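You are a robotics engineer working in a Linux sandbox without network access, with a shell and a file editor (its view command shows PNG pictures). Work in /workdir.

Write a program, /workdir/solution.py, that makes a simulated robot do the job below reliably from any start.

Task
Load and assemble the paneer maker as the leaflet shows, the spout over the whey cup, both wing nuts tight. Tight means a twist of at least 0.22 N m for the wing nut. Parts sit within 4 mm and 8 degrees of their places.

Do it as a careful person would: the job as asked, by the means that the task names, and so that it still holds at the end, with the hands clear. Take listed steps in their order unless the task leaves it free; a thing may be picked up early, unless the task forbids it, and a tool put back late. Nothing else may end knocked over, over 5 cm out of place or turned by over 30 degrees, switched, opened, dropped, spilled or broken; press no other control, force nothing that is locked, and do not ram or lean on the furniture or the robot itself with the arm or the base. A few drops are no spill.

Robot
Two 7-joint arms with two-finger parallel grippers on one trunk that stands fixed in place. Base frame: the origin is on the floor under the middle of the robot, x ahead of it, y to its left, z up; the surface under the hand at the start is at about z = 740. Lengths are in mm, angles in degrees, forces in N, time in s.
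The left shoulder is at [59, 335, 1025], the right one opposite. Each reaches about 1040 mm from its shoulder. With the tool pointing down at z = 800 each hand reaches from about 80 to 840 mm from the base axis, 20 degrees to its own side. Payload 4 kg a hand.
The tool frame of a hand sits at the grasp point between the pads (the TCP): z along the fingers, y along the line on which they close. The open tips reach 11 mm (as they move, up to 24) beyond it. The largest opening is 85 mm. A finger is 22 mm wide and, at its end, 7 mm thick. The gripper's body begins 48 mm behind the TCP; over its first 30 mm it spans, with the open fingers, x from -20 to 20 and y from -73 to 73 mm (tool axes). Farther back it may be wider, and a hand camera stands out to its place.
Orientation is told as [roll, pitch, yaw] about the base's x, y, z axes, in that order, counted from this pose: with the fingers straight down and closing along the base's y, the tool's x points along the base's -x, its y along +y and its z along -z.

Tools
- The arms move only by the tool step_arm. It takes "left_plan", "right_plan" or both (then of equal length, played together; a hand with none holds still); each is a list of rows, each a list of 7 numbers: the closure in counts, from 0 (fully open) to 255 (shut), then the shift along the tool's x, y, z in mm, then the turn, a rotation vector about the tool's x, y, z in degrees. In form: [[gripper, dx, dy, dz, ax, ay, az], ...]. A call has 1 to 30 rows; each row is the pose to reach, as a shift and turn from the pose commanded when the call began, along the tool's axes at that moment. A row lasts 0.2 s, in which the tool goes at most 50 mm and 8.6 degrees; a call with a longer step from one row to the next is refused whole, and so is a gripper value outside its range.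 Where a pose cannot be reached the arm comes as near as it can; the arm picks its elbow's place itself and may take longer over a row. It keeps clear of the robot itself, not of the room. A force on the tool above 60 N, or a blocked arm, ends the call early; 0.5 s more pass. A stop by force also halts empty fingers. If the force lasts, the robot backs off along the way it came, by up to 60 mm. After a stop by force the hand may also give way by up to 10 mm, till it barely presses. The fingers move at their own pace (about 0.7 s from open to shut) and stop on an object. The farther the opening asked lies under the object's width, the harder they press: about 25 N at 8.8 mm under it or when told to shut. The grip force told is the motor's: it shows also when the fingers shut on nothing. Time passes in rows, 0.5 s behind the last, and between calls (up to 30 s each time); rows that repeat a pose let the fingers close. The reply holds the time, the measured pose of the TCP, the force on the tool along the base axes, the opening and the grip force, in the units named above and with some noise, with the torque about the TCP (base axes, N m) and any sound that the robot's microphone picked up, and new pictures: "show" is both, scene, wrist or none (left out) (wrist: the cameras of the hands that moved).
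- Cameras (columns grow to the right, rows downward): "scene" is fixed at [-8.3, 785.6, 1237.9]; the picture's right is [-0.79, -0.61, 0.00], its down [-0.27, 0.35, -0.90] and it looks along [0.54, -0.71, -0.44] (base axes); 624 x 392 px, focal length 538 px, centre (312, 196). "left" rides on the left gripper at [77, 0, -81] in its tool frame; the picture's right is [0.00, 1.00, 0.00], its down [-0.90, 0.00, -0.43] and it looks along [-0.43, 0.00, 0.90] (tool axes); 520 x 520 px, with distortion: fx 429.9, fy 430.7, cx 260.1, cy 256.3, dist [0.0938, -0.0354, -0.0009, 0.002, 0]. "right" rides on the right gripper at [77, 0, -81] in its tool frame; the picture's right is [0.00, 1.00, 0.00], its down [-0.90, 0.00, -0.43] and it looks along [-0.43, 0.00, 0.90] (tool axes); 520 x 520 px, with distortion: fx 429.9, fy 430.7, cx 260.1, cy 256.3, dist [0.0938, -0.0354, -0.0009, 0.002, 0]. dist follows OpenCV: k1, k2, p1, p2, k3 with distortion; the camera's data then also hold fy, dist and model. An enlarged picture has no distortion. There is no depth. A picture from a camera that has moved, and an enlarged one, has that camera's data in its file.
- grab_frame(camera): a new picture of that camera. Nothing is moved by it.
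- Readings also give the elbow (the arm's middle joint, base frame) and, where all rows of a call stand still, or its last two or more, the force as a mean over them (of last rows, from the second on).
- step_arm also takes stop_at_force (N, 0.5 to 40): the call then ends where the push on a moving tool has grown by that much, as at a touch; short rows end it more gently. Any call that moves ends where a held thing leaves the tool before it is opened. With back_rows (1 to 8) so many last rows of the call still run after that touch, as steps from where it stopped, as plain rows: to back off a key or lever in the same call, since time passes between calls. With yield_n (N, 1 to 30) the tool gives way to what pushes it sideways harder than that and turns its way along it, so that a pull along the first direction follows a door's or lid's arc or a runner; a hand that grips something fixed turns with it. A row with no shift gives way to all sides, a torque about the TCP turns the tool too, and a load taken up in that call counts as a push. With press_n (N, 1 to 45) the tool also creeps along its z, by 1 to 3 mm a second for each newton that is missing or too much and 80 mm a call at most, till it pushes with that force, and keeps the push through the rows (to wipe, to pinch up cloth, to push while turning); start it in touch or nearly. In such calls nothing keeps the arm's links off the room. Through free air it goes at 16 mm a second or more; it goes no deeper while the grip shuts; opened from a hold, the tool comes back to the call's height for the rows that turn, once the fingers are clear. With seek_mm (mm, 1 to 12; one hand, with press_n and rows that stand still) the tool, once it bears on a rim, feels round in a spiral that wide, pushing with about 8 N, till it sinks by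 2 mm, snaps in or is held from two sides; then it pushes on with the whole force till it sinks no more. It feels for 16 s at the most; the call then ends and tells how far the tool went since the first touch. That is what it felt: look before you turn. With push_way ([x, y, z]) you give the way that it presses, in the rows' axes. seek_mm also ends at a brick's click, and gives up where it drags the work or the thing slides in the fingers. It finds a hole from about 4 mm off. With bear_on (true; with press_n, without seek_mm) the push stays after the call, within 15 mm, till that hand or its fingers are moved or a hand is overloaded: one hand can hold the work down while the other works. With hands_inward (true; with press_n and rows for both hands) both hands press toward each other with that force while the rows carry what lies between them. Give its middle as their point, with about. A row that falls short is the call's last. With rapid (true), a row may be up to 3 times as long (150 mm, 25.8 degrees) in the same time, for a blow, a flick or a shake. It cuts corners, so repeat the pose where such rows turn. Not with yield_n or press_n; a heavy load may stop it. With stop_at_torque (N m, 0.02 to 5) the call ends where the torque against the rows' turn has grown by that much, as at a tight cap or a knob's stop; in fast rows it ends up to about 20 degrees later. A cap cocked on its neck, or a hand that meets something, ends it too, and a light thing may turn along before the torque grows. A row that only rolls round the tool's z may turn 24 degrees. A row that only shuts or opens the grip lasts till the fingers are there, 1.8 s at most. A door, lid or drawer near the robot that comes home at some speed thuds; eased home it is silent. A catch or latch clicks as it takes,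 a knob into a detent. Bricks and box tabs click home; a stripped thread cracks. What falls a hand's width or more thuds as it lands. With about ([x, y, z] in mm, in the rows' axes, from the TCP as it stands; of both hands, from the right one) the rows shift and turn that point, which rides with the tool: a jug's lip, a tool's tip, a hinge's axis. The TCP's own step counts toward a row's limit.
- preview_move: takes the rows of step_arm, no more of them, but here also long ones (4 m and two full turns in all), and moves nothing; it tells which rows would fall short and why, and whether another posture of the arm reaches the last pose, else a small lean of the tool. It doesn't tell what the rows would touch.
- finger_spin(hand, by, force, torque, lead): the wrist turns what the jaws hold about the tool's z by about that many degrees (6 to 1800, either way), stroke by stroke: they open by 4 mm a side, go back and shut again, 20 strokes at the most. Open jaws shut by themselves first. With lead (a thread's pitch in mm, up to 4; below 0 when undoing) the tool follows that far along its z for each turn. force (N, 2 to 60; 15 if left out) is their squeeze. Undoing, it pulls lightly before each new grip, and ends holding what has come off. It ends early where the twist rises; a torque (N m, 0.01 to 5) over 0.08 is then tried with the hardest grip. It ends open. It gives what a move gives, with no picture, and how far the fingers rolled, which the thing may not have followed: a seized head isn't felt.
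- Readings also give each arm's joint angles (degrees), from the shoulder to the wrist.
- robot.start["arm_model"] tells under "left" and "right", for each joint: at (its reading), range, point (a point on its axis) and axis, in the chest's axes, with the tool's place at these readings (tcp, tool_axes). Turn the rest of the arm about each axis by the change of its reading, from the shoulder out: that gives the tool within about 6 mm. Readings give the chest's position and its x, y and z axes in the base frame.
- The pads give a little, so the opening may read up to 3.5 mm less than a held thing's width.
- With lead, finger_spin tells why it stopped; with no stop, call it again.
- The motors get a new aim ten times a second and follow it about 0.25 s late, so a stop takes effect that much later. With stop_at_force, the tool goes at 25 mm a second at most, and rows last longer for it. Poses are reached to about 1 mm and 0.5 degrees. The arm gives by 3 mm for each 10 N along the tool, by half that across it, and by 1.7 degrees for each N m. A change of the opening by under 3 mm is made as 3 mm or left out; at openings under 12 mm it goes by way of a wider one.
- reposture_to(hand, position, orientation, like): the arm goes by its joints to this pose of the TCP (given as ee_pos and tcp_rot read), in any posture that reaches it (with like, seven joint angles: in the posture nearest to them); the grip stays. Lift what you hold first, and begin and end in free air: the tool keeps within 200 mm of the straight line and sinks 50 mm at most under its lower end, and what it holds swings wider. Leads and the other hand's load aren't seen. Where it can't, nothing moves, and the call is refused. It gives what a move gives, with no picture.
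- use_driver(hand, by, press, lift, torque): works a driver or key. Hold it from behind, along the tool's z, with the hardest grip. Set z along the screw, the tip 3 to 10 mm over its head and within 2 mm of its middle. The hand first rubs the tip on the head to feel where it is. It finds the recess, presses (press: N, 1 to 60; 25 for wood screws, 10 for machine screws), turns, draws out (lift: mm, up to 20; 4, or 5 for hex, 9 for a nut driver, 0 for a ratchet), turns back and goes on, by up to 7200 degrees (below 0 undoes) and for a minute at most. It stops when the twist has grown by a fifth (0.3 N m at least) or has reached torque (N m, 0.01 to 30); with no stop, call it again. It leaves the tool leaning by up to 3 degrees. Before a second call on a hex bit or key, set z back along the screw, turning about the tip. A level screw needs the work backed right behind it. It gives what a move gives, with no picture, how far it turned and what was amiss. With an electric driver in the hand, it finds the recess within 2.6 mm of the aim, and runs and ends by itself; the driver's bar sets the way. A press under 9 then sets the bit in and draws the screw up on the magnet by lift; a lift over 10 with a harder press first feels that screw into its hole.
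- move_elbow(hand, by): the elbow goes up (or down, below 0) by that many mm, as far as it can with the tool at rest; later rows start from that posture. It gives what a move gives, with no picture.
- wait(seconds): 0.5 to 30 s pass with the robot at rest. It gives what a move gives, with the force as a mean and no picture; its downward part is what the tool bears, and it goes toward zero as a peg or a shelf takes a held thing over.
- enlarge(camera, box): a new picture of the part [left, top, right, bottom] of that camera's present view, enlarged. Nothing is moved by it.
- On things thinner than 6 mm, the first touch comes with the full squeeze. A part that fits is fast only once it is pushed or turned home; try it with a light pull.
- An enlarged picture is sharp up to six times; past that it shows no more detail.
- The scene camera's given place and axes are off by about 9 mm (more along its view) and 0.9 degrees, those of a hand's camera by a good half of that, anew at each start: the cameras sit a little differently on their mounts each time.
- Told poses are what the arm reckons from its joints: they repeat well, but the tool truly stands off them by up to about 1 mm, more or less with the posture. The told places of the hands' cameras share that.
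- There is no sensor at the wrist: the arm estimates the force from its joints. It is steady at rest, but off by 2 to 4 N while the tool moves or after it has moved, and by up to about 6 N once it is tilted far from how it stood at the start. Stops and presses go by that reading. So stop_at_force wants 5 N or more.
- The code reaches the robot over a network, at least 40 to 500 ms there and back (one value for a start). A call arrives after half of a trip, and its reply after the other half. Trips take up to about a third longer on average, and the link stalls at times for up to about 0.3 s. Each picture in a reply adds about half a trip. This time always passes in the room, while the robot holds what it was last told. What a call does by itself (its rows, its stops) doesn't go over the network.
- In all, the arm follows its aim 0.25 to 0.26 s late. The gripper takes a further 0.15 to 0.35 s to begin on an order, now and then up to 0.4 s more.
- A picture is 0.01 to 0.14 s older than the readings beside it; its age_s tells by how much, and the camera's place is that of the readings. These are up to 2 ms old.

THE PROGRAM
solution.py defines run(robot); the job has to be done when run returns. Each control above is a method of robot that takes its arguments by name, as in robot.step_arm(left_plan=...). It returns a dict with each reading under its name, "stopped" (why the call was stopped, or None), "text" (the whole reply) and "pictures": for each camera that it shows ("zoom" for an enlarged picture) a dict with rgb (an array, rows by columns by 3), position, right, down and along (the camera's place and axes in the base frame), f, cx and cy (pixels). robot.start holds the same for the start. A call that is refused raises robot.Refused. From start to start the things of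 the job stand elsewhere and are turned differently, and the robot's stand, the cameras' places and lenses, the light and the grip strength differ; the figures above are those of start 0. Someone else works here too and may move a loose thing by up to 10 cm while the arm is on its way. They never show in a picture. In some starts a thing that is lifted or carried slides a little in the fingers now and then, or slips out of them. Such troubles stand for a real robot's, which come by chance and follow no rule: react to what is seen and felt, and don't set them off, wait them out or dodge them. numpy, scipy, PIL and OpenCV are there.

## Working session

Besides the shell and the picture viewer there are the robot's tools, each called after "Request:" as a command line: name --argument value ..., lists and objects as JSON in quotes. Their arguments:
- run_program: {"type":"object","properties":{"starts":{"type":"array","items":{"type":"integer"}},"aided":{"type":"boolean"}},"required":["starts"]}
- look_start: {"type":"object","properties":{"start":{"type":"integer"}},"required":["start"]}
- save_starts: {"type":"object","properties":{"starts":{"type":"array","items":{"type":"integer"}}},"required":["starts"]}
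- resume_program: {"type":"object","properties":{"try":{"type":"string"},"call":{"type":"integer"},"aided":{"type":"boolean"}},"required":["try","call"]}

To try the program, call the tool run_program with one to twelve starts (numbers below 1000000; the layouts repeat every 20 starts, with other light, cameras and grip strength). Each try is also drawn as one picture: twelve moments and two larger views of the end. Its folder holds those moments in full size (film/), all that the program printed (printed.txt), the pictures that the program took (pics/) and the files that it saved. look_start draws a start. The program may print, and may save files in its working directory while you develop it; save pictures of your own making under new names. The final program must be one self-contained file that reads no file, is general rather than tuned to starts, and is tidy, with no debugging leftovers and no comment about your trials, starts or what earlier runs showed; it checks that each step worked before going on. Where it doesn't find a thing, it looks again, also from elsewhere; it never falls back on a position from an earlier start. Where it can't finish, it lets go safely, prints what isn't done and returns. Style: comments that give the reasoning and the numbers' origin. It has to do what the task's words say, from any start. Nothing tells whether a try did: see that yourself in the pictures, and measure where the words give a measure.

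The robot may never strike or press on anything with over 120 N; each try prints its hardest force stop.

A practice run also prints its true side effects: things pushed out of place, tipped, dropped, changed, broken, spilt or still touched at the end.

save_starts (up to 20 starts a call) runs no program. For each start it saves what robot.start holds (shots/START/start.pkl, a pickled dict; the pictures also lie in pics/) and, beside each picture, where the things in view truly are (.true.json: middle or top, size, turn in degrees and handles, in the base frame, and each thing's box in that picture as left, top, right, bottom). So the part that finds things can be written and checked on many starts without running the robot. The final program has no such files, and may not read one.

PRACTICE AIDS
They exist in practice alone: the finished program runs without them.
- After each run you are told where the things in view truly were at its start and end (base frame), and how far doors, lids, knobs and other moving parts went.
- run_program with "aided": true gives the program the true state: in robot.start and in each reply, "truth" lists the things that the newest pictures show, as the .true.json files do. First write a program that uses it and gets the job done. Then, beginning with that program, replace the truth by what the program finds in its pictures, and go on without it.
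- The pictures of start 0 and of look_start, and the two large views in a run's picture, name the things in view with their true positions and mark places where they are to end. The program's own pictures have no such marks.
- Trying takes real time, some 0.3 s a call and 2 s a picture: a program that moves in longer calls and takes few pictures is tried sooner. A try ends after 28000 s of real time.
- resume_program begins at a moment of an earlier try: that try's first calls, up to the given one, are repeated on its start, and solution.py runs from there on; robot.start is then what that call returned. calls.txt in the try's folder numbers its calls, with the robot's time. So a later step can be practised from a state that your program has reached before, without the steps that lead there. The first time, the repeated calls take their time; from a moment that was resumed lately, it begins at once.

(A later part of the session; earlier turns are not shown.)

```bash
cd /workdir; cat src/10_view.py src/15_search.py src/40_bench.py
```

```text
# ---------------------------------------------------------------- pictures

FOCAL, FRAME = 430.0, 520     # pixels, of a hand's camera


def in_frame(tool, points):
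    """Which points the camera has well inside its picture at this tool pose."""
    local = carry(inverse(tool @ MOUNT), points)
    return (FOCAL * np.abs(local[:, :2]) < (FRAME / 2 - 20) * local[:, 2:]).all(1)


class View:
    """An undistorted picture of a hand's camera with the poses of camera and tool."""

    def __init__(self, picture, side, opening, offset, error):
        """offset: how far the told camera stands off the told tool's frame.
        error: how the camera truly sits on its mount, as a shift and a turn."""
        self.told = np.eye(4)
        self.told[:3] = np.column_stack([picture[k] for k in ("right", "down", "along", "position")])
        self.told[:3, 3] -= offset
        self.tool = self.told @ inverse(MOUNT)
        self.pose = self.told @ shift(error[:3]) @ turn(error[3:])
        self.eye = self.pose[:3, 3]
        self.side = side
        self.screens = [Thing(fingers(round(opening)), self.tool)]
        self.focal = float(picture["f"])
        self.centre = np.array([picture["cx"], picture["cy"]]) - 0.5     # told from the pixels' corner
        self.rgb = np.ascontiguousarray(picture["rgb"], np.uint8)
        self.fields = {}

    def project(self, points):
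        local = (np.asarray(points, float) - self.eye) @ self.pose[:3, :3]
        return local[..., :2] / np.maximum(local[..., 2:], 1.0) * self.focal + self.centre

    def rays(self, pixels):
        flat = (np.asarray(pixels, float) - self.centre) / self.focal
        return unit(np.concatenate([flat, np.ones_like(flat[..., :1])], -1) @ self.pose[:3, :3].T)

    def at_height(self, pixels, z):
        rays = self.rays(pixels)
        return self.eye + rays * (z - self.eye[2]) / np.minimum(rays[..., 2:], -1e-3)

    def scale_at(self, point):
        """Pixels to the millimetre at this point."""
        return self.focal / max((point - self.eye) @ self.pose[:3, 2], 1.0)

    def tints(self):
        """Logarithms of red to green, of blue to green and of the brightness to the picture's median."""
        r, g, b = np.moveaxis(np.log(cv2.GaussianBlur(self.rgb.astype(np.float32), (0, 0), 0.8) + 8), -1, 0)
        return np.dstack([r - g, b - g, g - np.median(g[:340])])

    def edge_field(self, shape):
        """The colour gradient's products xx, xy, yy; a step of one per cent in brightness gives 1.
        A spring is all edges, so it is matched by the outline round its red coils."""
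        if shape.outline_only not in self.fields:
            picture = self.red_hulls() if shape.outline_only else self.rgb
            smooth = cv2.GaussianBlur(np.log(picture.astype(np.float32) + 30), (0, 0), 1.1)
            gx, gy = (cv2.Sobel(smooth, -1, *order, scale=36) for order in ((1, 0), (0, 1)))
            self.fields[shape.outline_only] = np.dstack([(gx * gx).mean(2), (gx * gy).mean(2), (gy * gy).mean(2)])
        return self.fields[shape.outline_only]

    def red_hulls(self):
        red = (COLOURS["red"](*np.moveaxis(self.tints, -1, 0)) > 0.5).astype(np.uint8)
        gap = int(self.focal / 110) | 1       # bridges the gaps between the coils
        red = cv2.morphologyEx(red, cv2.MORPH_CLOSE, np.ones((gap, gap), np.uint8))
        hulls = np.zeros_like(self.rgb)
        for contour in cv2.findContours(red, cv2.RETR_EXTERNAL, cv2.CHAIN_APPROX_SIMPLE)[0]:
            cv2.fillConvexPoly(hulls, cv2.convexHull(contour), (20, 20, 20))
        return hulls

    def shows(self, points, others=()):
        """Which points are in the picture, hidden neither by the fingers nor by other things."""
        pixels = self.project(points)
        shown = ((pixels > 2) & (pixels < FRAME - 3)).all(-1)
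        for thing in (*self.screens, *others):
            shown &= ~thing.blocks(points, self.eye)
        return shown

    def in_line(self, thing, others):
        """Those of the others that may hide some of a thing."""
        def spans(one):
            return np.degrees(np.arcsin(min(1.0, (one.shape.radius + 5) / length(one.middle - self.eye))))
        return [other for other in others if other is not thing
                and angle_between(other.middle - self.eye, thing.middle - self.eye) < spans(other) + spans(thing)]


def ramp(x, zero, one):
    return np.clip((x - zero) / (one - zero), 0, 1)


# How well tints suit a colour, from 0 to 1. The bounds are wide, as the cameras' casts differ.
COLOURS = dict(
    red=lambda r, b, light: ramp(r + 0.6 * b, 0.45, 0.75),
    green=lambda r, b, light: ramp(r, -0.1, -0.25) * ramp(b, -0.1, -0.25),
    blue=lambda r, b, light: ramp(b, 0.08, 0.2),
    yellow=lambda r, b, light: ramp(b, -0.25, -0.5) * ramp(r, -0.05, 0.05),
    brass=lambda r, b, light: np.maximum(ramp(b + r, -0.2, -0.45), ramp(light, 0.3, 0.5)) * ramp(r, -0.1, 0),
    wood=lambda r, b, light: ramp(r, 0.05, 0.2),
    white=lambda r, b, light: ramp(b, -0.55, -0.35) * ramp(b, 0.2, 0.1) * ramp(light, -0.6, -0.2),
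    black=lambda r, b, light: ramp(light, 0.3, 0) * ramp(b, -0.8, -0.5) * ramp(r, 0.5, 0.3),
    steel=lambda r, b, light: ramp(b, -0.6, -0.3) * ramp(b, 0.25, 0.15) * ramp(np.abs(r), 0.35, 0.2))


def sample(image, pixels):
    pixels = np.asarray(pixels, np.float32)
    return cv2.remap(image, pixels[..., 0], pixels[..., 1], cv2.INTER_LINEAR)


# ---------------------------------------------------------------- fitting shapes to pictures

def distinct(pixels, along, spacing):
    """The indices of edge points, less those that fall on top of others."""
    keys = np.round(np.column_stack([pixels / spacing, np.abs(along[:, 0])])).astype(int) @ (1 << 24, 2, 1)
    return np.sort(np.unique(keys, return_index=True)[1])


def edge_matches(shape, pose, view, reach, others):
    """For each visible edge point: how it moves across itself with the pose (mm per mm or degree, about the
    shape's middle), the offsets (mm) and strengths (0 to 1) of the edges near it, and its direction."""
    points, ways = shape.edges(carry(inverse(pose), view.eye))
    points, ways = carry(pose, points), ways @ pose[:3, :3].T
    across = np.cross(ways, unit(points - view.eye))
    pixels = view.project(points)
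    along = unit(view.project(points + 0.1 * ways) - pixels)
    keep = np.flatnonzero(view.shows(points, others) & (np.linalg.norm(across, axis=1) > 0.3))
    if not len(keep):
        return np.zeros((0, 6)), np.zeros((0, 4)), np.zeros((0, 4)), np.zeros((0, 2))
    keep = keep[distinct(pixels[keep], along[keep], max(2.0, 0.4 * shape.step * view.scale_at(points[0])))]
    points, across, pixels, along = points[keep], unit(across[keep]), pixels[keep], along[keep]
    normal = along[:, ::-1] * [-1, 1]
    scale = 10 * ((view.project(points + 0.1 * across) - pixels) * normal).sum(1)
    span = int(reach * np.abs(scale).mean()) + 4
    steps = np.arange(-span, span + 1)
    xx, xy, yy = np.moveaxis(sample(view.edge_field(shape), pixels[:, None] + steps[:, None] * normal[:, None]), -1, 0)
    nx, ny = normal.T[:, :, None]
    square = xx * nx * nx + 2 * xy * nx * ny + yy * ny * ny
    slope = np.sqrt(np.maximum(square - 4 * (xx + yy - square), 0))     # only edges that run the same way
    before, here, after = slope[:, :-2], slope[:, 1:-1], slope[:, 2:]
    peaks = here * (here >= before) * (here > after)
    places = steps[1:-1] + (after - before) / (2 * np.maximum(2 * here - before - after, 1e-6)) * (peaks > 0)
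    best = np.argsort(-peaks, 1)[:, :4]
    peaks, places = np.take_along_axis(peaks, best, 1), np.take_along_axis(places, best, 1)
    motion = np.hstack([across, np.radians(np.cross(points - carry(pose, shape.middle), across))])
    return motion, places / scale[:, None], peaks ** 2 / (peaks ** 2 + 7.0 ** 2), along     # grain gives about 2


def fit(thing, views, others, reach, spread, axes=np.eye(3)):
    """The thing, moved till its edges lie on those of the pictures; the search narrows from reach (mm).

    spread says how far the pose may be off, along and about the axes. The score is the share of the
    visible edges that the pictures bear out. Edges of one direction alone score nothing."""
    shape, pose = thing.shape, thing.pose
    blockers = [view.in_line(thing, others) for view in views]
    finest = max(0.7 if shape.outline_only else 0.2, 0.8 / max(view.scale_at(thing.middle) for view in views))
    frame = np.kron(np.eye(2), axes)
    stiffness = frame @ np.diag(1 / np.square(spread, dtype=float)) @ frame.T
    gone = np.zeros(6)
    widest = max(reach / 2, finest)
    for width in np.r_[np.geomspace(widest, finest, int(2 + 2 * np.log(widest / finest))), finest]:
        motion, places, strength, along = map(np.concatenate, zip(*[
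            edge_matches(shape, pose, view, 2.2 * width, some) for view, some in zip(views, blockers)]))
        if len(motion) < 12:
            return Thing(shape, thing.pose)
        change, rows = np.zeros(6), np.arange(len(motion))
        for _ in range(4):
            weights = strength * np.exp(-0.5 * ((places - (motion @ change)[:, None]) / width) ** 2)
            nearest = weights.argmax(1)
            # Neighbouring points err alike, so all of them count as thirty.
            weighted = motion.T * weights[rows, nearest] * 30 / (len(motion) * width ** 2)
            change = np.linalg.solve(weighted @ motion + stiffness, weighted @ places[rows, nearest] - stiffness @ gone)
        gone += change
        pose = shift(change[:3]) @ turned_about(carry(pose, shape.middle), change[3:]) @ pose
    borne_out, wanted = (abs(np.linalg.det(along.T * w @ along)) for w in (weights.max(1), 1))
    return Thing(shape, pose, float(np.sqrt(borne_out / (wanted + 1e-6))))


# ---------------------------------------------------------------- finding things in a picture

# True things score 0.3 to 0.8, and grain or shadows that chance to fit stay under 0.2.
GLIMPSED, SEEN = 0.13, 0.22


def direction_maps(view, shape, cell):
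    """For eight directions, how strong an edge there is in or beside each cell of the picture."""
    xx, xy, yy = np.moveaxis(view.edge_field(shape), -1, 0)
    strength = (xx + yy) / (xx + yy + 9.0 ** 2)
    angle = np.arctan2(2 * xy, xx - yy)
    window = np.ones((cell + cell // 2 | 1,) * 2, np.uint8)
    maps = np.array([cv2.dilate(strength * ramp(np.cos(angle - k * np.pi / 4), 0.5, 0.9), window)
                     [cell // 2::cell, cell // 2::cell] for k in range(8)])
    return maps - 0.8 * maps.mean(0)       # clutter has edges in all directions, and proves nothing


def search(shape, rests, floor, view, count, allowed):
    """The likeliest poses of a thing that lies at the floor's height, by sliding the edges of each of its
    resting poses over the picture. allowed tells for places in a view whether the thing can be there."""
    scale = view.scale_at(view.at_height((FRAME / 2, FRAME / 2), floor))
    cell = max(1, round(shape.step * scale))
    maps = direction_maps(view, shape, cell)
    size = maps.shape[1]
    maps = np.pad(maps, ((0, 0), (size, size), (size, size)))
    pixels = np.dstack(np.meshgrid(*[np.arange(size) * cell + cell // 2] * 2))
    suits = cv2.resize(COLOURS[shape.colour](*np.moveaxis(view.tints, -1, 0)), (size, size), interpolation=cv2.INTER_AREA)
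    suits = ramp(cv2.GaussianBlur(suits, (0, 0), 0.45 * shape.radius * scale / cell), 0.02, 0.15)
    places = view.at_height(np.dstack(np.meshgrid(*[np.arange(4, FRAME, 8)] * 2)).reshape(-1, 2), floor + 8)
    suits *= cv2.resize(allowed(places, view).reshape(FRAME // 8, -1).astype(np.float32), (size, size))
    heights = [floor - carry(rest, shape.skin - shape.middle)[:, 2].min() for rest in rests]

    def resting(index, pixel):
        return shift(view.at_height(pixel, heights[index])) @ rests[index] @ shift(-shape.middle)

    # A thing looks different across a wide picture, so each tile of some 17 degrees gets its own edges.
    best, which = np.zeros((size, size), np.float32), np.zeros((size, size), int)
    cuts = np.linspace(0, size, int(np.ceil(FRAME / view.focal / 0.3)) + 1).astype(int)
    for (top, bottom), (left, right) in itertools.product(itertools.pairwise(cuts), repeat=2):
        tile = np.s_[top:bottom, left:right]
        if suits[tile].max() < 0.5:
            continue
        centre = np.average(pixels[tile].reshape(-1, 2), 0, suits[tile].ravel())
        for index in range(len(rests)):
            pose = resting(index, centre)
            points, ways = shape.edges(carry(inverse(pose), view.eye))
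            start = view.project(carry(pose, points))
            along = unit(view.project(carry(pose, points + 0.1 * ways)) - start)
            some = distinct(start, along, 1.5 * cell)
            doubled = 2 * np.arctan2(along[:, 1], along[:, 0])
            directions = np.round(doubled * 4 / np.pi + 4).astype(int) % 8
            offsets = np.round((start - centre) / cell).clip(-size, size).astype(int) + size
            # The edges along the thing and those across it must both be there.
            lengthwise = np.cos(doubled - np.angle(np.exp(1j * doubled[some]).sum())) > 0
            score = 1.0
            for group in (some[lengthwise[some]], some[~lengthwise[some]]):
                group = group[::len(group) // 32 + 1]
                total = sum(maps[k, top + y:bottom + y, left + x:right + x]
                            for k, (x, y) in zip(directions[group].tolist(), offsets[group].tolist()))
                score = score * np.sqrt(np.maximum(total, 0) / max(len(group), 1))
            which[tile][score > best[tile]] = index
            best[tile] = np.maximum(best[tile], score)
    best *= suits
    found = []
    while len(found) < count and best.max() > 0.12:
        row, column = np.unravel_index(best.argmax(), best.shape)
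        found.append(Thing(shape, resting(which[row, column], pixels[row, column]), float(best.max())))
        cv2.circle(best, (int(column), int(row)), int(0.6 * shape.radius * scale / cell), 0, -1)
    return found


def colour_match(thing, view, others=()):
    """The share of the pixels under a thing that have its colour."""
    middle, radius = thing.middle, thing.shape.radius
    grid = np.dstack(np.meshgrid(*[np.linspace(-1, 1, 30)] * 2)).reshape(-1, 2)
    pixels = view.project(middle) + grid * radius * view.scale_at(middle)
    rays, distance = view.rays(pixels), length(middle - view.eye)
    back = inverse(thing.pose)
    hit = thing.shape.blocks(carry(back, view.eye + rays * (distance + 2 * radius)), carry(back, view.eye))
    hit &= view.shows(view.eye + rays * (distance - radius / 2), others)
    return float(COLOURS[thing.shape.colour](*sample(view.tints, pixels[None])[0][hit].T).mean()) if hit.any() else 0.0


def best_of(things):
    return max(things, key=lambda thing: thing.score)


def checked(thing, views, others, reach):
    """A thing fitted to those pictures that show it, and scored by its colour as well as its edges."""
    views = [view for view in views if view.shows(thing.skin[::3]).mean() > (0.6 if thing.shape in PARTS else 0.15)]
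    if not views:
        return Thing(thing.shape, thing.pose)
    if thing.shape in PARTS:
        thing = fit(thing, views, others, reach, (10, 10, 8, 20, 20, 20))
    else:      # base and boards stand level on the table
        thing = fit(Thing(thing.shape, shift(*thing.pose[:2, 3], TABLE) @ turn(heading(thing.pose[:, 0]) * EZ)),
                    views, others, reach, (15, 15, 0.05, 0.01, 0.01, 5))
    thing.score *= max(ramp(colour_match(thing, view, view.in_line(thing, others)), 0.1, 0.7) for view in views)
    return thing


def sightings(kind, rests, floor, views, others, allowed):
    """Things of a kind in the pictures, best first. Each is checked in all pictures of the same camera."""
    def in_sight(places, view):
        return allowed(places, view) & view.shows(places, others)

    found = [(thing, view.side) for view in views for thing in search(kind, rests, floor, view, kind.count + 1, in_sight)]
    found = [checked(thing, [view for view in views if view.side == side], others, 3 + 2 * kind.step)
             for thing, side in sorted(found, key=lambda pair: -pair[0].score)[:4 * kind.count + 3]]
    return sorted(found, key=lambda thing: -thing.score)


def spout_checked(dish, views, others):
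    """The dish, turned till its spout fits: the rims fit at any heading, and outweigh it."""
    poses = dish.pose @ np.array(headed(range(0, 360, 4)))
    spout = best_of(fit(Thing(SPOUT, pose), views, others, 3, (3, 0.5, 0.5, 0.5, 0.5, 3), pose[:3, :3]) for pose in poses)
    turned = heading(carry(inverse(dish.pose), spout.middle)) - heading(SPOUT.middle)
    return Thing(DISH, dish.pose @ turn(turned * EZ), dish.score * ramp(spout.score, 0.1, 0.2))


def recognise(guess, views, others):
    """The exact pose of a part in close pictures from two sides; afresh if the guess does not fit well."""
    kind = guess.shape
    found = [checked(guess, views, others, 4)]
    if found[0].score < 0.45 or kind is NUT:      # a nut has many poses that fit by half
        found += [checked(start, views, others, 4) for view in views
                  for start in search(kind, kind.rests + kind.spills, max(TABLE, guess.skin[:, 2].min()), view, 2,
                                      lambda places, view: view.shows(places))]
    seen = checked(checked(best_of(found), views, others, 2.5), views, others, 1.2)
    lean = swing(seen.pose[:3, 2], EZ * np.sign(seen.pose[2, 2]))
    if length(lean) < 10:      # a small part's tilt is uncertain by some degrees, and most things lie flat
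        flat = fit(Thing(kind, turned_about(seen.middle, lean) @ seen.pose), views, others, 2, (10, 10, 8, 0.01, 0.01, 20))
        if flat.score > 0.9 * fit(seen, views, others, 0, (1,) * 6).score:
            seen.pose = flat.pose
    return spout_checked(seen, views, others) if kind is DISH else seen


# ---------------------------------------------------------------- what goes where

class Place:
    """Where something is to sit: its pose on the base, or on the table if it is only put aside.
    entry: how far above that pose it comes free. guides: the places of the things that it is centred on.
    spins: the turns about z that do not matter."""

    def __init__(self, kind, at, height, entry=0, guides=(), spins=ALL_ROUND, frame=None):
        self.kind, self.pose, self.entry = kind, shift(*at, height), entry
        self.guides, self.spins, self.on_base = guides, spins, frame is None
        if not self.on_base:
            self.pose = frame @ self.pose

    @property
    def on_post(self):
        return any(guide.kind is POST_TIP for guide in self.guides)


# Features of the base that are sharper to see than its rounded wood.
AT_RING = Place(RING, RING_AT, SLAB_TOP)
AT_PINS = Place(PINS, PEDESTAL_AT, PEDESTAL_TOP)
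AT_TIPS = [Place(POST_TIP, at, POST_TOP) for at in POSTS_AT]


def leaflet_steps():
    """The places in the leaflet's order. The heights add up from the parts' thicknesses."""
    def on_posts(kind, height):
        return [Place(kind, at, height, POST_TOP - height, [tip]) for at, tip in zip(POSTS_AT, AT_TIPS)]

    cup = Place(CUP, RING_AT, SLAB_TOP + 2.5, 4, [AT_RING])
    dish = Place(DISH, PEDESTAL_AT, PEDESTAL_TOP, 8.5, [AT_PINS], ONE_WAY)      # unturned, the spout is over the cup
    first = Place(DISC, PEDESTAL_AT, 53.5, 12, [dish, AT_PINS])
    second = Place(DISC, PEDESTAL_AT, 77.5, 2, [first])
    hoop = Place(HOOP, PEDESTAL_AT, 53.5, 48, [first, second])      # it clears the discs by just 0.9 mm
    return [cup, dish, first, Place(CAKE, PEDESTAL_AT, 61.5, 4, [first]),
            second, Place(CAKE, PEDESTAL_AT, 85.5, 2, [first, second]),
            hoop, Place(FOLLOWER, PEDESTAL_AT, 101.5, 14, [hoop]),
            Place(BAR, PEDESTAL_AT, SHOULDER_TOP, POST_TOP - SHOULDER_TOP, AT_TIPS, EITHER_WAY),
            *on_posts(SEAT, 152), *on_posts(SPRING, 160), *on_posts(WASHER, 190),
            *on_posts(NUT, POST_TOP - 9)]      # a nut slides 9 mm onto its post before the thread begins


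PLACES = leaflet_steps()


class Bench:
    """What stands on the table, as last seen."""

    def __init__(self):
        self.leaflet = self.base = None
        self.boards = []
        self.marks = {}       # the base's features, by their places
        self.fitted = {}      # the part at each place that is done
        self.loose = []       # the other parts
        self.doubts = []      # sightings that a close look did not bear out
        self.searched = []    # spots that have been searched since a part was last taken

    @property
    def firm(self):
        return [thing for thing in (TABLE_TOP, *self.boards, self.leaflet, self.base, *self.fitted.values()) if thing]

    def things(self, but=None):
        return [thing for thing in self.firm + self.loose if thing is not but]

    def blockers(self, but=None):
        """The things that can hide others."""
        return [thing for thing in self.things(but) if thing is not TABLE_TOP and thing not in self.boards]

    def on_table(self, points):
        """The table's front edge is taken to be 50 mm before the boards; beyond it is a cluttered floor."""
        return points[..., 0] > min(board.middle[0] for board in self.boards) - CURD_BOARD.half_size[0] - 50

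    def guides(self, place):
        return [(self.marks | self.fitted).get(guide) or Thing(guide.kind, self.goal(guide)) for guide in place.guides]

    def goal(self, place):
        if not place.on_base:
            return place.pose
        goal = self.base.pose @ place.pose
        if place.guides:
            goal[:2, 3] = np.mean([guide.pose[:2, 3] for guide in self.guides(place)], 0)
        return goal

    def move_base(self, base):
        for thing in (*self.marks.values(), *self.fitted.values()):
            thing.pose = base.pose @ inverse(self.base.pose) @ thing.pose
        self.base = base

    def sits(self, place, part):
        """The task allows 4 mm and 8 degrees; some of that is left for the error of measuring."""
        off = inverse(self.goal(place)) @ part.pose
        turned = tilt_of(off) if place.spins is ALL_ROUND else np.linalg.norm(turn_vector(off @ place.spins), axis=1).min()
        return part.score > SEEN and length(off[:3, 3]) < 3.2 and turned < 6.5

    def count_as_fitted(self, place, part):
        """A fitted part lies flat on what is under it, so only its place in plan view is taken from pictures."""
        pose = shift(*part.pose[:2, 3], self.goal(place)[2, 3]) @ turn(heading(part.pose[:, 0]) * EZ)
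        self.fitted[place] = Thing(part.shape, shift((part.middle - carry(pose, part.shape.middle)) * [1, 1, 0]) @ pose, part.score)

    def wanted(self, kind):
        """How many parts of a kind are not yet fitted."""
        return kind.count - sum(part.shape is kind for part in self.fitted.values())

    def take_stock(self, found):
        """Keep the likeliest of the known and the newly found loose parts, one to a spot."""
        def girth(part):
            return part.shape.half_size[:2].min()

        def same_spot(one, other):
            if BAR in (one.shape, other.shape) or other in self.fitted.values():
                return one.gap([other]) < -3 or length(one.middle - other.middle) < 6
            return length((one.middle - other.middle)[:2]) < 0.7 * (girth(one) + girth(other))

        for part in found:
            part.score *= 0.6 ** sum(doubt.shape is part.shape and same_spot(doubt, part) for doubt in self.doubts)
        candidates, self.loose = sorted(found + self.loose, key=lambda part: -part.score), []
        for part in candidates:
            if (part.score > GLIMPSED and sum(other.shape is part.shape for other in self.loose) < self.wanted(part.shape)
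                    and not any(same_spot(part, other) for other in (*self.loose, *self.fitted.values()))
                    and abs(part.gap(self.firm)) < 9):      # it has to lie on something
                self.loose.append(part)

    def free_spots(self, part, near, lying=None):
        """Places on the boards with room round a part: the roomy ones first, and of those the nearest."""
        kind = part.shape
        x, y = CURD_BOARD.half_size[:2] - 5 - (kind.half_size[1::-1] if kind is BAR else kind.radius)
        rest, spins = (np.eye(4), kind.twins if kind is BAR else ALL_ROUND) if lying is None else (lying, kind.twins)
        spots = [Place(kind, (0, 0), 0, 2, spins=spins, frame=board.pose @ shift(*at, BOARD_THICKNESS) @ turn(90 * EZ) @ rest)
                 for board in self.boards for at in itertools.product(spaced(-x, x, 30), spaced(-y, y, 30))]
        room = {spot: Thing(kind, spot.pose).gap(self.blockers(part)) for spot in spots}
        return sorted((spot for spot in spots if room[spot] > 8),
                      key=lambda spot: length(spot.pose[:3, 3] - near) + 300 * ramp(room[spot], FAR, 8))
```

```bash
cd /workdir; cat src/05_shapes.py; cat dev/tr.py dev/x7.py dev/rec.py
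```

```text
# ---------------------------------------------------------------- solids
# A solid tells its edges as seen from an eye, which lines of sight it blocks, how far points
# are from it, and points on its skin.

GRAZE = 0.35      # a line of sight may cut this deep into a solid and still count as free
FAR = 25.0        # gaps wider than this are of no concern


class Tube:
    """A cylinder along z, hollow if it has a bore, with bevelled rims."""

    def __init__(self, radius, low, high, bore=0.0, bevel=0.0, bore_bevel=0.0, at=(0, 0)):
        self.radius, self.low, self.high, self.bore = radius, low, high, bore
        self.at = np.array([*at, 0.0])
        self.slack = GRAZE + max(bevel, bore_bevel) / 2
        self.side = (low + bevel, high - bevel)
        rims = []     # radius, height, and the slopes (0: outward, 90: upward) of the faces that meet there
        for z, up in ((high, 1), (low, -1)):
            rims += ([(radius - bevel, z, 90 * up, 45 * up), (radius, z - up * bevel, 45 * up, 0)]
                     if bevel else [(radius, z, 90 * up, 0)])
            if bore:
                rims += ([(bore + bore_bevel, z, 90 * up, 135 * up), (bore, z - up * bore_bevel, 135 * up, 180)]
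                         if bore_bevel else [(bore, z, 90 * up, 180)])
        self.rims = np.array(rims, float)

    def edges(self, eye, step, outline_only):
        eye = eye - self.at
        out = level(np.linspace(0, 360, max(10, int(6.3 * self.radius / step)), endpoint=False))
        r, z, *slopes = self.rims.T[:, :, None, None]
        points = r * out + z * EZ
        one, other = (((np.cos(s) * out + np.sin(s) * EZ) * (eye - points)).sum(-1) > 0 for s in np.radians(slopes))
        facing = one ^ other if outline_only else one | other
        points, ways = points[facing], np.broadcast_to(np.cross(EZ, out), points.shape)[facing]
        if length(eye[:2]) > 1.5 * self.radius:       # the two outlines of the side
            aside = np.degrees(np.arccos(self.radius / length(eye[:2])))
            heights = np.arange(self.side[0] + step / 2, self.side[1], step * length(eye) / length(eye[:2]))
            sides = (self.radius * level(heading(eye) + np.array([[aside], [-aside]]))
                     + heights[:, None] * EZ).reshape(-1, 3)
            points, ways = np.vstack([points, sides]), np.vstack([ways, np.tile(EZ, (len(sides), 1))])
        return points + self.at, ways

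    def blocks(self, points, eye):
        start, ray = points - self.at, eye - points + 1e-9
        ends = (np.array([[self.low + self.slack], [self.high - self.slack]]) - start[:, 2]) / ray[:, 2]
        a, b = (ray[:, :2] ** 2).sum(1), (start[:, :2] * ray[:, :2]).sum(1)
        c = (start[:, :2] ** 2).sum(1)
        half = np.sqrt(np.maximum(b * b - a * (c - (self.radius - self.slack) ** 2), 0))
        enter = np.maximum(np.maximum(ends.min(0), (-b - half) / a), 0)
        leave = np.minimum(np.minimum(ends.max(0), (-b + half) / a), 1)
        widest = np.maximum(*[a * t * t + 2 * b * t + c for t in (enter, leave)])
        return (enter < leave) & (widest > (self.bore + self.slack) ** 2 * bool(self.bore))

    def distance(self, points):
        r = np.hypot(points[..., 0] - self.at[0], points[..., 1] - self.at[1])
        out = np.maximum(r - self.radius, self.bore - r) if self.bore else r - self.radius
        up = np.maximum(self.low - points[..., 2], points[..., 2] - self.high)
        return np.where((out > 0) & (up > 0), np.hypot(out, up), np.maximum(out, up))

    def skin(self):
        step = max(4.0, self.radius / 4)
        rings = [(self.radius, z) for z in spaced(self.low, self.high, step)]
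        rings += [(r, z) for r in spaced(self.bore, self.radius, 2 * step)[:-1] for z in (self.low, self.high)]
        return np.vstack([r * level(np.linspace(0, 360, max(8, int(6.3 * r / step)), endpoint=False)) + z * EZ
                          for r, z in rings]) + self.at


def spaced(a, b, step):
    """Evenly spaced values or points from a to b, at most a step apart."""
    return np.linspace(a, b, int(np.ceil(length(np.subtract(b, a)) / step)) + 1)


class Prism:
    """A convex outline (anticlockwise) drawn out along z, then put at a pose."""

    def __init__(self, outline, low, high, pose=np.eye(4)):
        count = len(outline)
        below, above = (carry(pose, np.column_stack([outline, np.full(count, z)])) for z in (low, high))
        self.corners = np.vstack([below, above])
        up = pose[:3, 2]
        self.normals = np.vstack([unit(np.cross(np.roll(below, -1, 0) - below, up)), -up, up])
        self.limits = (self.normals * np.vstack([below, below[0], above[0]])).sum(1)
        self.lines = []      # the two ends of each edge, and the two faces that meet there
        for i in range(count):
            j = (i + 1) % count
            self.lines += [(below[i], below[j], i, count), (above[i], above[j], i, count + 1),
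                           (below[j], above[j], i, j)]
        self.samples = {}

    def edges(self, eye, step, outline_only):
        if step not in self.samples:
            rows = []
            for a, b, *faces in self.lines:
                marks = spaced(a, b, step)
                rows += [(*point, *unit(b - a), *faces) for point in (marks[1:] + marks[:-1]) / 2]
            self.samples[step] = np.array(rows)
        rows = self.samples[step]
        one, other = (self.normals @ eye > self.limits)[rows[:, 6:].astype(int)].T
        rows = rows[one ^ other if outline_only else one | other]
        return rows[:, :3], rows[:, 3:6]

    def blocks(self, points, eye):
        rate = (eye - points) @ self.normals.T + 1e-9
        crossing = (self.limits - GRAZE - points @ self.normals.T) / rate
        return np.where(rate < 0, crossing, 0).max(1) < np.where(rate > 0, crossing, 1).min(1)

    def distance(self, points):
        return (points @ self.normals.T - self.limits).max(-1)

    def skin(self):
        step = max(2.0, np.ptp(self.corners, axis=0).max() / 16)
        return np.vstack([spaced(a, b, step) for a, b, *_ in self.lines])


def box(x, y, z, pose=np.eye(4)):
    (x0, x1), (y0, y1) = sorted(x), sorted(y)
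    return Prism([(x0, y0), (x1, y0), (x1, y1), (x0, y1)], *sorted(z), pose)


class Shape:
    """A rigid thing made of solids."""

    def __init__(self, *solids, outline_only=False):
        self.solids, self.outline_only = solids, outline_only

    def skin(self):
        return np.vstack([solid.skin() for solid in self.solids])

    def middle(self):
        return (self.skin.min(0) + self.skin.max(0)) / 2

    def half_size(self):
        return self.skin.max(0) - self.middle

    def radius(self):
        return np.linalg.norm(self.skin - self.middle, axis=1).max()

    def step(self):
        """The spacing of edge points: 1 mm on a washer, 6 mm on the base."""
        return self.radius ** 0.75 / 7

    def edges(self, eye):
        """Points on the edges that the eye sees, and the edges' directions."""
        away = eye - self.middle       # to save time, eyes within a few degrees see the same edges
        return self.edges_from(*np.round(unit(away) * 16).tolist(), round(4 * np.log(length(away))))

    @functools.lru_cache(20000)
    def edges_from(self, x, y, z, far):
        eye = self.middle + unit([x, y, z]) * np.exp(far / 4)
        points, ways = map(np.vstack, zip(*[solid.edges(eye, self.step, self.outline_only) for solid in self.solids]))
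        free = ~self.blocks(points, eye)
        return points[free].astype(np.float32), ways[free].astype(np.float32)

    def blocks(self, points, eye):
        return np.any([solid.blocks(points, eye) for solid in self.solids], 0)

    def distance(self, points):
        return np.min([solid.distance(points) for solid in self.solids], 0)

    def nearest(self, points):
        points = points[(np.abs(points - self.middle) < self.half_size + FAR).all(1)]
        return self.distance(points).min() if len(points) else FAR


class Thing:
    """A shape at a pose. The score tells how well pictures bear it out, from 0 to 1."""

    def __init__(self, shape, pose, score=0.0):
        self.shape, self.pose, self.score = shape, pose, score

    @property
    def middle(self):
        return carry(self.pose, self.shape.middle)

    @property
    def skin(self):
        return carry(self.pose, self.shape.skin)

    def distance(self, points):
        return self.shape.distance(carry(inverse(self.pose), points))

    def blocks(self, points, eye):
        back = inverse(self.pose)
        return self.shape.blocks(carry(back, points), carry(back, eye))

    def gap(self, others):
        """The least distance to other things; below zero where they stick in each other."""
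        least, middle = FAR, self.middle
        for other in others:
            if length(middle - other.middle) < self.shape.radius + other.shape.radius + FAR:
                relative = inverse(other.pose) @ self.pose
                least = min(least, other.shape.nearest(carry(relative, self.shape.skin)),
                            self.shape.nearest(carry(inverse(relative), other.shape.skin)))
        return least


# ---------------------------------------------------------------- the hand's shape (tool frame)

# The told place of a hand's camera (axes: right, down, along).
MOUNT = shift(77, 0, -81) @ turn(-25.5 * EY) @ turn(90 * EZ)

# The pieces of a finger: half their width, and their outline as (out from the pad's face, back from the tip).
PAD = 11, [(0, 0), (7.2, 0), (7.2, 38), (0, 38)]
BRACKET = 7.5, [(0, 4), (11.5, 5), (13.5, 9), (13.5, 38), (0, 38)]
KNUCKLE = 19.5, [(2, 36), (16, 36), (35, 42), (35, 70), (2, 70)]


def tip_reach(opening):
    """How far the tips stand beyond the TCP: the fingers swing on 57 mm links."""
    return np.sqrt(57.15 ** 2 - (opening / 2 - 5.5) ** 2) - 32.85


def finger_pair(piece, opening, sweep=0.0):
    half_width, outline = piece
    pose = shift(0, opening / 2, tip_reach(opening)) @ turn(90 * EZ) @ turn(-90 * EX)
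    return [Prism([(out + sweep * (out > 0), back) for out, back in outline], -half_width, half_width,
                  turn(side * EZ) @ pose) for side in (0, 180)]


@functools.cache
def fingers(opening, sweep=0.0):
    """The fingers, with the room that each sweeps in opening further."""
    return Shape(*finger_pair(PAD, opening, sweep), *finger_pair(BRACKET, opening, sweep))


@functools.cache
def hand_body(opening):
    return Shape(*finger_pair(KNUCKLE, opening),
                 box((-20, 20), (-74, 74), (-100, -46)),        # palm
                 Tube(40, -140, -80), Tube(48, -360, -135),     # housing, wrist
                 box((-16, 16), (-16, 16), (-28, 3), MOUNT),    # camera
                 box((30, 75), (-10, 10), (-125, -90)),         # its holder
                 box((30, 88), (-47, 47), (-170, -135)),        # the block behind it
                 box((-59, -30), (-19, 19), (-120, -70)))       # the box on the other side

# ======== DEV trace
import sys,traceback,os
_R=[None];_n=[0]
def _draw(v,things,text=''):
    im=np.ascontiguousarray(v.rgb[:,:,::-1])
    for t in things:
        P,_=t.shape.edges(carry(inverse(t.pose),v.eye));P=carry(t.pose,P)
        for u in v.project(P):
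            if (abs(u)<3000).all(): cv2.circle(im,tuple((u*16).astype(int)),18,(255,0,255),-1,cv2.LINE_AA,4)
    cv2.putText(im,text,(3,20),0,.7,(0,255,255),2);return im
def _save(name,views,things,text=''):
    cv2.imwrite('d%04d_%s.jpg'%(_R[0].n,name),np.hstack([_draw(v,things,'%d %s %s'%(_R[0].n,name,text)) for v in views]),[1,85])
def _t(t): return '%s s=%.2f %s tilt %.0f'%(getattr(t.shape,'name','tip'),t.score,t.middle.round(1),tilt_of(t.pose))
def _state(j):
    b=j.bench;f=lambda t:(getattr(t.shape,'name','leaflet'),t.pose.tolist(),t.score)
    return dict(cal=[(w.camera_offset.tolist(),w.camera_error.tolist(),w.closure) for w in j.workers],worker=j.workers.index(j.worker),leaflet=f(b.leaflet),base=f(b.base),boards=[f(t) for t in b.boards],loose=[f(t) for t in b.loose],fitted={PLACES.index(p):f(t) for p,t in b.fitted.items()})
def _restore(j,s):
    K={k.name:k for k in PARTS+[BASE,CURD_BOARD,SPRING_BOARD]};K['leaflet']=LEAFLET
    g=lambda x:Thing(K[x[0]],np.array(x[1]),x[2]);b=j.bench
    for w,c in zip(j.workers,s['cal']): w.camera_offset,w.camera_error,w.closure=np.array(c[0]),np.array(c[1]),c[2]
    j.worker=j.workers[s['worker']];b.leaflet=g(s['leaflet']);b.base=g(s['base']);b.boards=[g(x) for x in s['boards']];b.loose=[g(x) for x in s['loose']];b.fitted={PLACES[int(i)]:g(x) for i,x in s['fitted'].items()}
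    b.marks={p:Thing(p.kind,b.goal(p)) for p in(AT_RING,AT_PINS)}
def trace(what,v):
    R=_R[0]
    if R is None: return
    s=v.get('self');P=lambda *a:print('[%d t%.0f c%.0f]'%(R.n,R.t,time.process_time()),what,*a)
    if what=='fixture': P(*[_t(t) for t in v['found'][:2]])
    elif what=='survey':
        P(v['middle'].round());[print('    ',_t(t),'gap %.1f'%t.gap(s.bench.firm)) for t in s.bench.loose if t.shape in v['kinds']];_save('survey',v['views'],s.bench.loose+s.bench.boards)
    elif what=='examine': t=v['seen'];P(_t(t),'moved',t.middle-v['part'].middle,'gap %.1f'%t.gap(s.bench.firm));_save(what,v['views'],[t],'%.2f'%t.score)
    elif what=='base':
        t=v['seen'];d=inverse(s.bench.base.pose)@t.pose;P(s.worker.side,'s=%.2f'%t.score,t.pose[:3,3],'moved',d[:3,3],'%.2f'%heading(d[:,0]))
        if v['views']:_save(what,v['views'],[t],'%.2f'%t.score)
    elif what=='plan':
        p=v['plan'];P(p.worker.side,'cost %.1f'%p.cost,'direct' if p.place.on_base else 'ASIDE','H',inverse(p.style)[:3,3],'lean %.0f'%(180-tilt_of(p.style)),'tilts %.0f %.0f'%(180-tilt_of(p.grasp),180-tilt_of(p.release)),'sweep',p.sweep)
    elif what=='pregrasp': t=v['seen'];P('s=%.2f'%t.score,t.middle-v['part'].middle,'q',s.joints.round());_save(what,[v['view']],[t],'%.2f'%t.score)
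    elif what=='grip': P('left %.1f'%v['left'],'w',s.opening,'g',s.squeeze,'miss',(s.pose-v['grasp'])[:3,3],'F',s.force)
    elif what=='hold':
        t=v['seen'];T=v['view'].tool;a,b=v['squashed'],inverse(T)@t.pose
        P(t.shape.name,'s=%.2f'%t.score,'d',carry(b,t.shape.middle)-carry(a,t.shape.middle),'r',turn_vector(b@inverse(a)));_save(what,[v['view']],[t],'%.2f'%t.score)
    elif what=='goal':
        t=v['seen'];P('s=',*['%.2f'%x.score for x in t],'d(tool)',turn((heading(s.worker.pose[:,1])+90)*EZ)[:3,:3].T@v['moved'],'q',s.worker.joints.round());_save(what,v['views'],t+s.worker.load(s.worker.pose))
    elif what=='mark': P('s=%.2f'%v['seen'].score,'moved',v['seen'].middle-v['mark'].middle,'at',(inverse(s.bench.base.pose)@v['seen'].pose)[:3,3])
    elif what=='lower': P(v['nudge'],'left %.1f'%v['left'],'of',v['entry'],'miss',(s.pose-v['release'])[:3,3],'F',s.force,(s.stopped or '')[:18])
    elif what=='inspect': t=v['seen'];P(t.shape.name,'s=%.2f'%t.score,'off',(inverse(s.bench.goal(v['place']))@t.pose)[:3,3],'tilt %.1f'%tilt_of(t.pose));_save(what,v['close'],[t],'%.2f'%t.score)
    elif what=='nut': t=v['nut'];P('s=%.2f'%t.score,t.pose[:3,3]-TABLE*EZ,'h %.0f'%heading(t.pose[:,0]),v['worker'].joints[[2,6]]);_save(what,[v['view']],[t])
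    elif what=='step':
        i=PLACES.index(v['place']) if v['place'] else len(PLACES);P('=====',i,v['place'] and v['place'].kind.name)
        open('states.txt','a').write(repr((i,R.n,_state(s)))+'\n')
    else: P(v.get('note'))
    if what=='pic': _save(v['name'],v['views'],v['things'])
_run=run
def _wrap(f):
    def g(robot):
        out=sys.stdout;sys.stdout=open('out.txt','w',buffering=1);_R[0]=Rec(robot)
        try: f(_R[0])
        except Exception: traceback.print_exc(file=sys.stdout)
        sys.stdout=out;L=open('out.txt').read().strip().split('\n');print(sum('Trying again' in l for l in L),'retries;',L[-1][:150])
    return g
run=_wrap(_run)
def _x(robot):
    j=Job(robot);j.set_up()
    for place in PLACES[:1]+PLACES[8:]:
        trace("step",dict(self=j,place=place))
        try: j.fit_part(place)
        except Setback as e:
            print('FAILED',e)
            if place.kind is not NUT: break
    j.clear_hands();print('undone',len(j.undone())-9)
run=_wrap(_x)

# ======== DEV ONLY
import pickle,time
class Rec:
    """wraps the robot: logs calls, keeps truth"""
    def __init__(s,robot,quiet=False):
        s._r=robot;s.start=robot.start;s.Refused=robot.Refused;s.truth=robot.start.get('truth');s.n=0;s.f=open('calls_full.txt','w');s.pics=[];s.w={k:robot.start.get(k+'_gripper_width',85) for k in('left','right')};s.tag='';s.t=0
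    def __getattr__(s,name):
        fn=getattr(s._r,name)
        def call(**kw):
            s.n+=1
            brief={k:(v if not k.endswith('_plan') else (len(v),v[-1])) for k,v in kw.items()}
            try: r=fn(**kw)
            except s.Refused as e:
                print(s.n,'REFUSED',name,brief,e);print('##',s.n,name,brief,'REFUSED',e,file=s.f,flush=True);raise
            if r.get('truth'): s.truth=r['truth']
            s.t=r.get('t',s.t)
            for k in s.w: s.w[k]=r.get(k+'_gripper_width',s.w[k])
            side='left' if 'left' in str(kw.get('hand',''))+str(kw.get('camera',''))+' '.join(kw) else 'right'
            other='right' if side=='left' else 'left'
            print('##',s.n,name,brief,'=>',' | '.join(l.replace(side+'_','') for l in r['text'].split('\n') if not l.startswith((other,'chest',side+'_elbow',side+' joints allow'))),file=s.f,flush=True)
            for c,P in (r.get('pictures') or {}).items():
                d={k:v for k,v in P.items() if k!='rgb'}
                with open('views.pkl','ab') as f: pickle.dump(dict(n=s.n,cam=kw.get('camera',c),zoom=c=='zoom',w=s.w.get(kw.get('camera',c),85),tag=s.tag,truth=r.get('truth'),pic={k:v for k,v in d.items() if k!='jpg'}),f)
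            return r
        return call
    def things(s,name): return [t for t in s.truth if t['name']==name]
np.set_printoptions(suppress=True,precision=2,linewidth=170)
```

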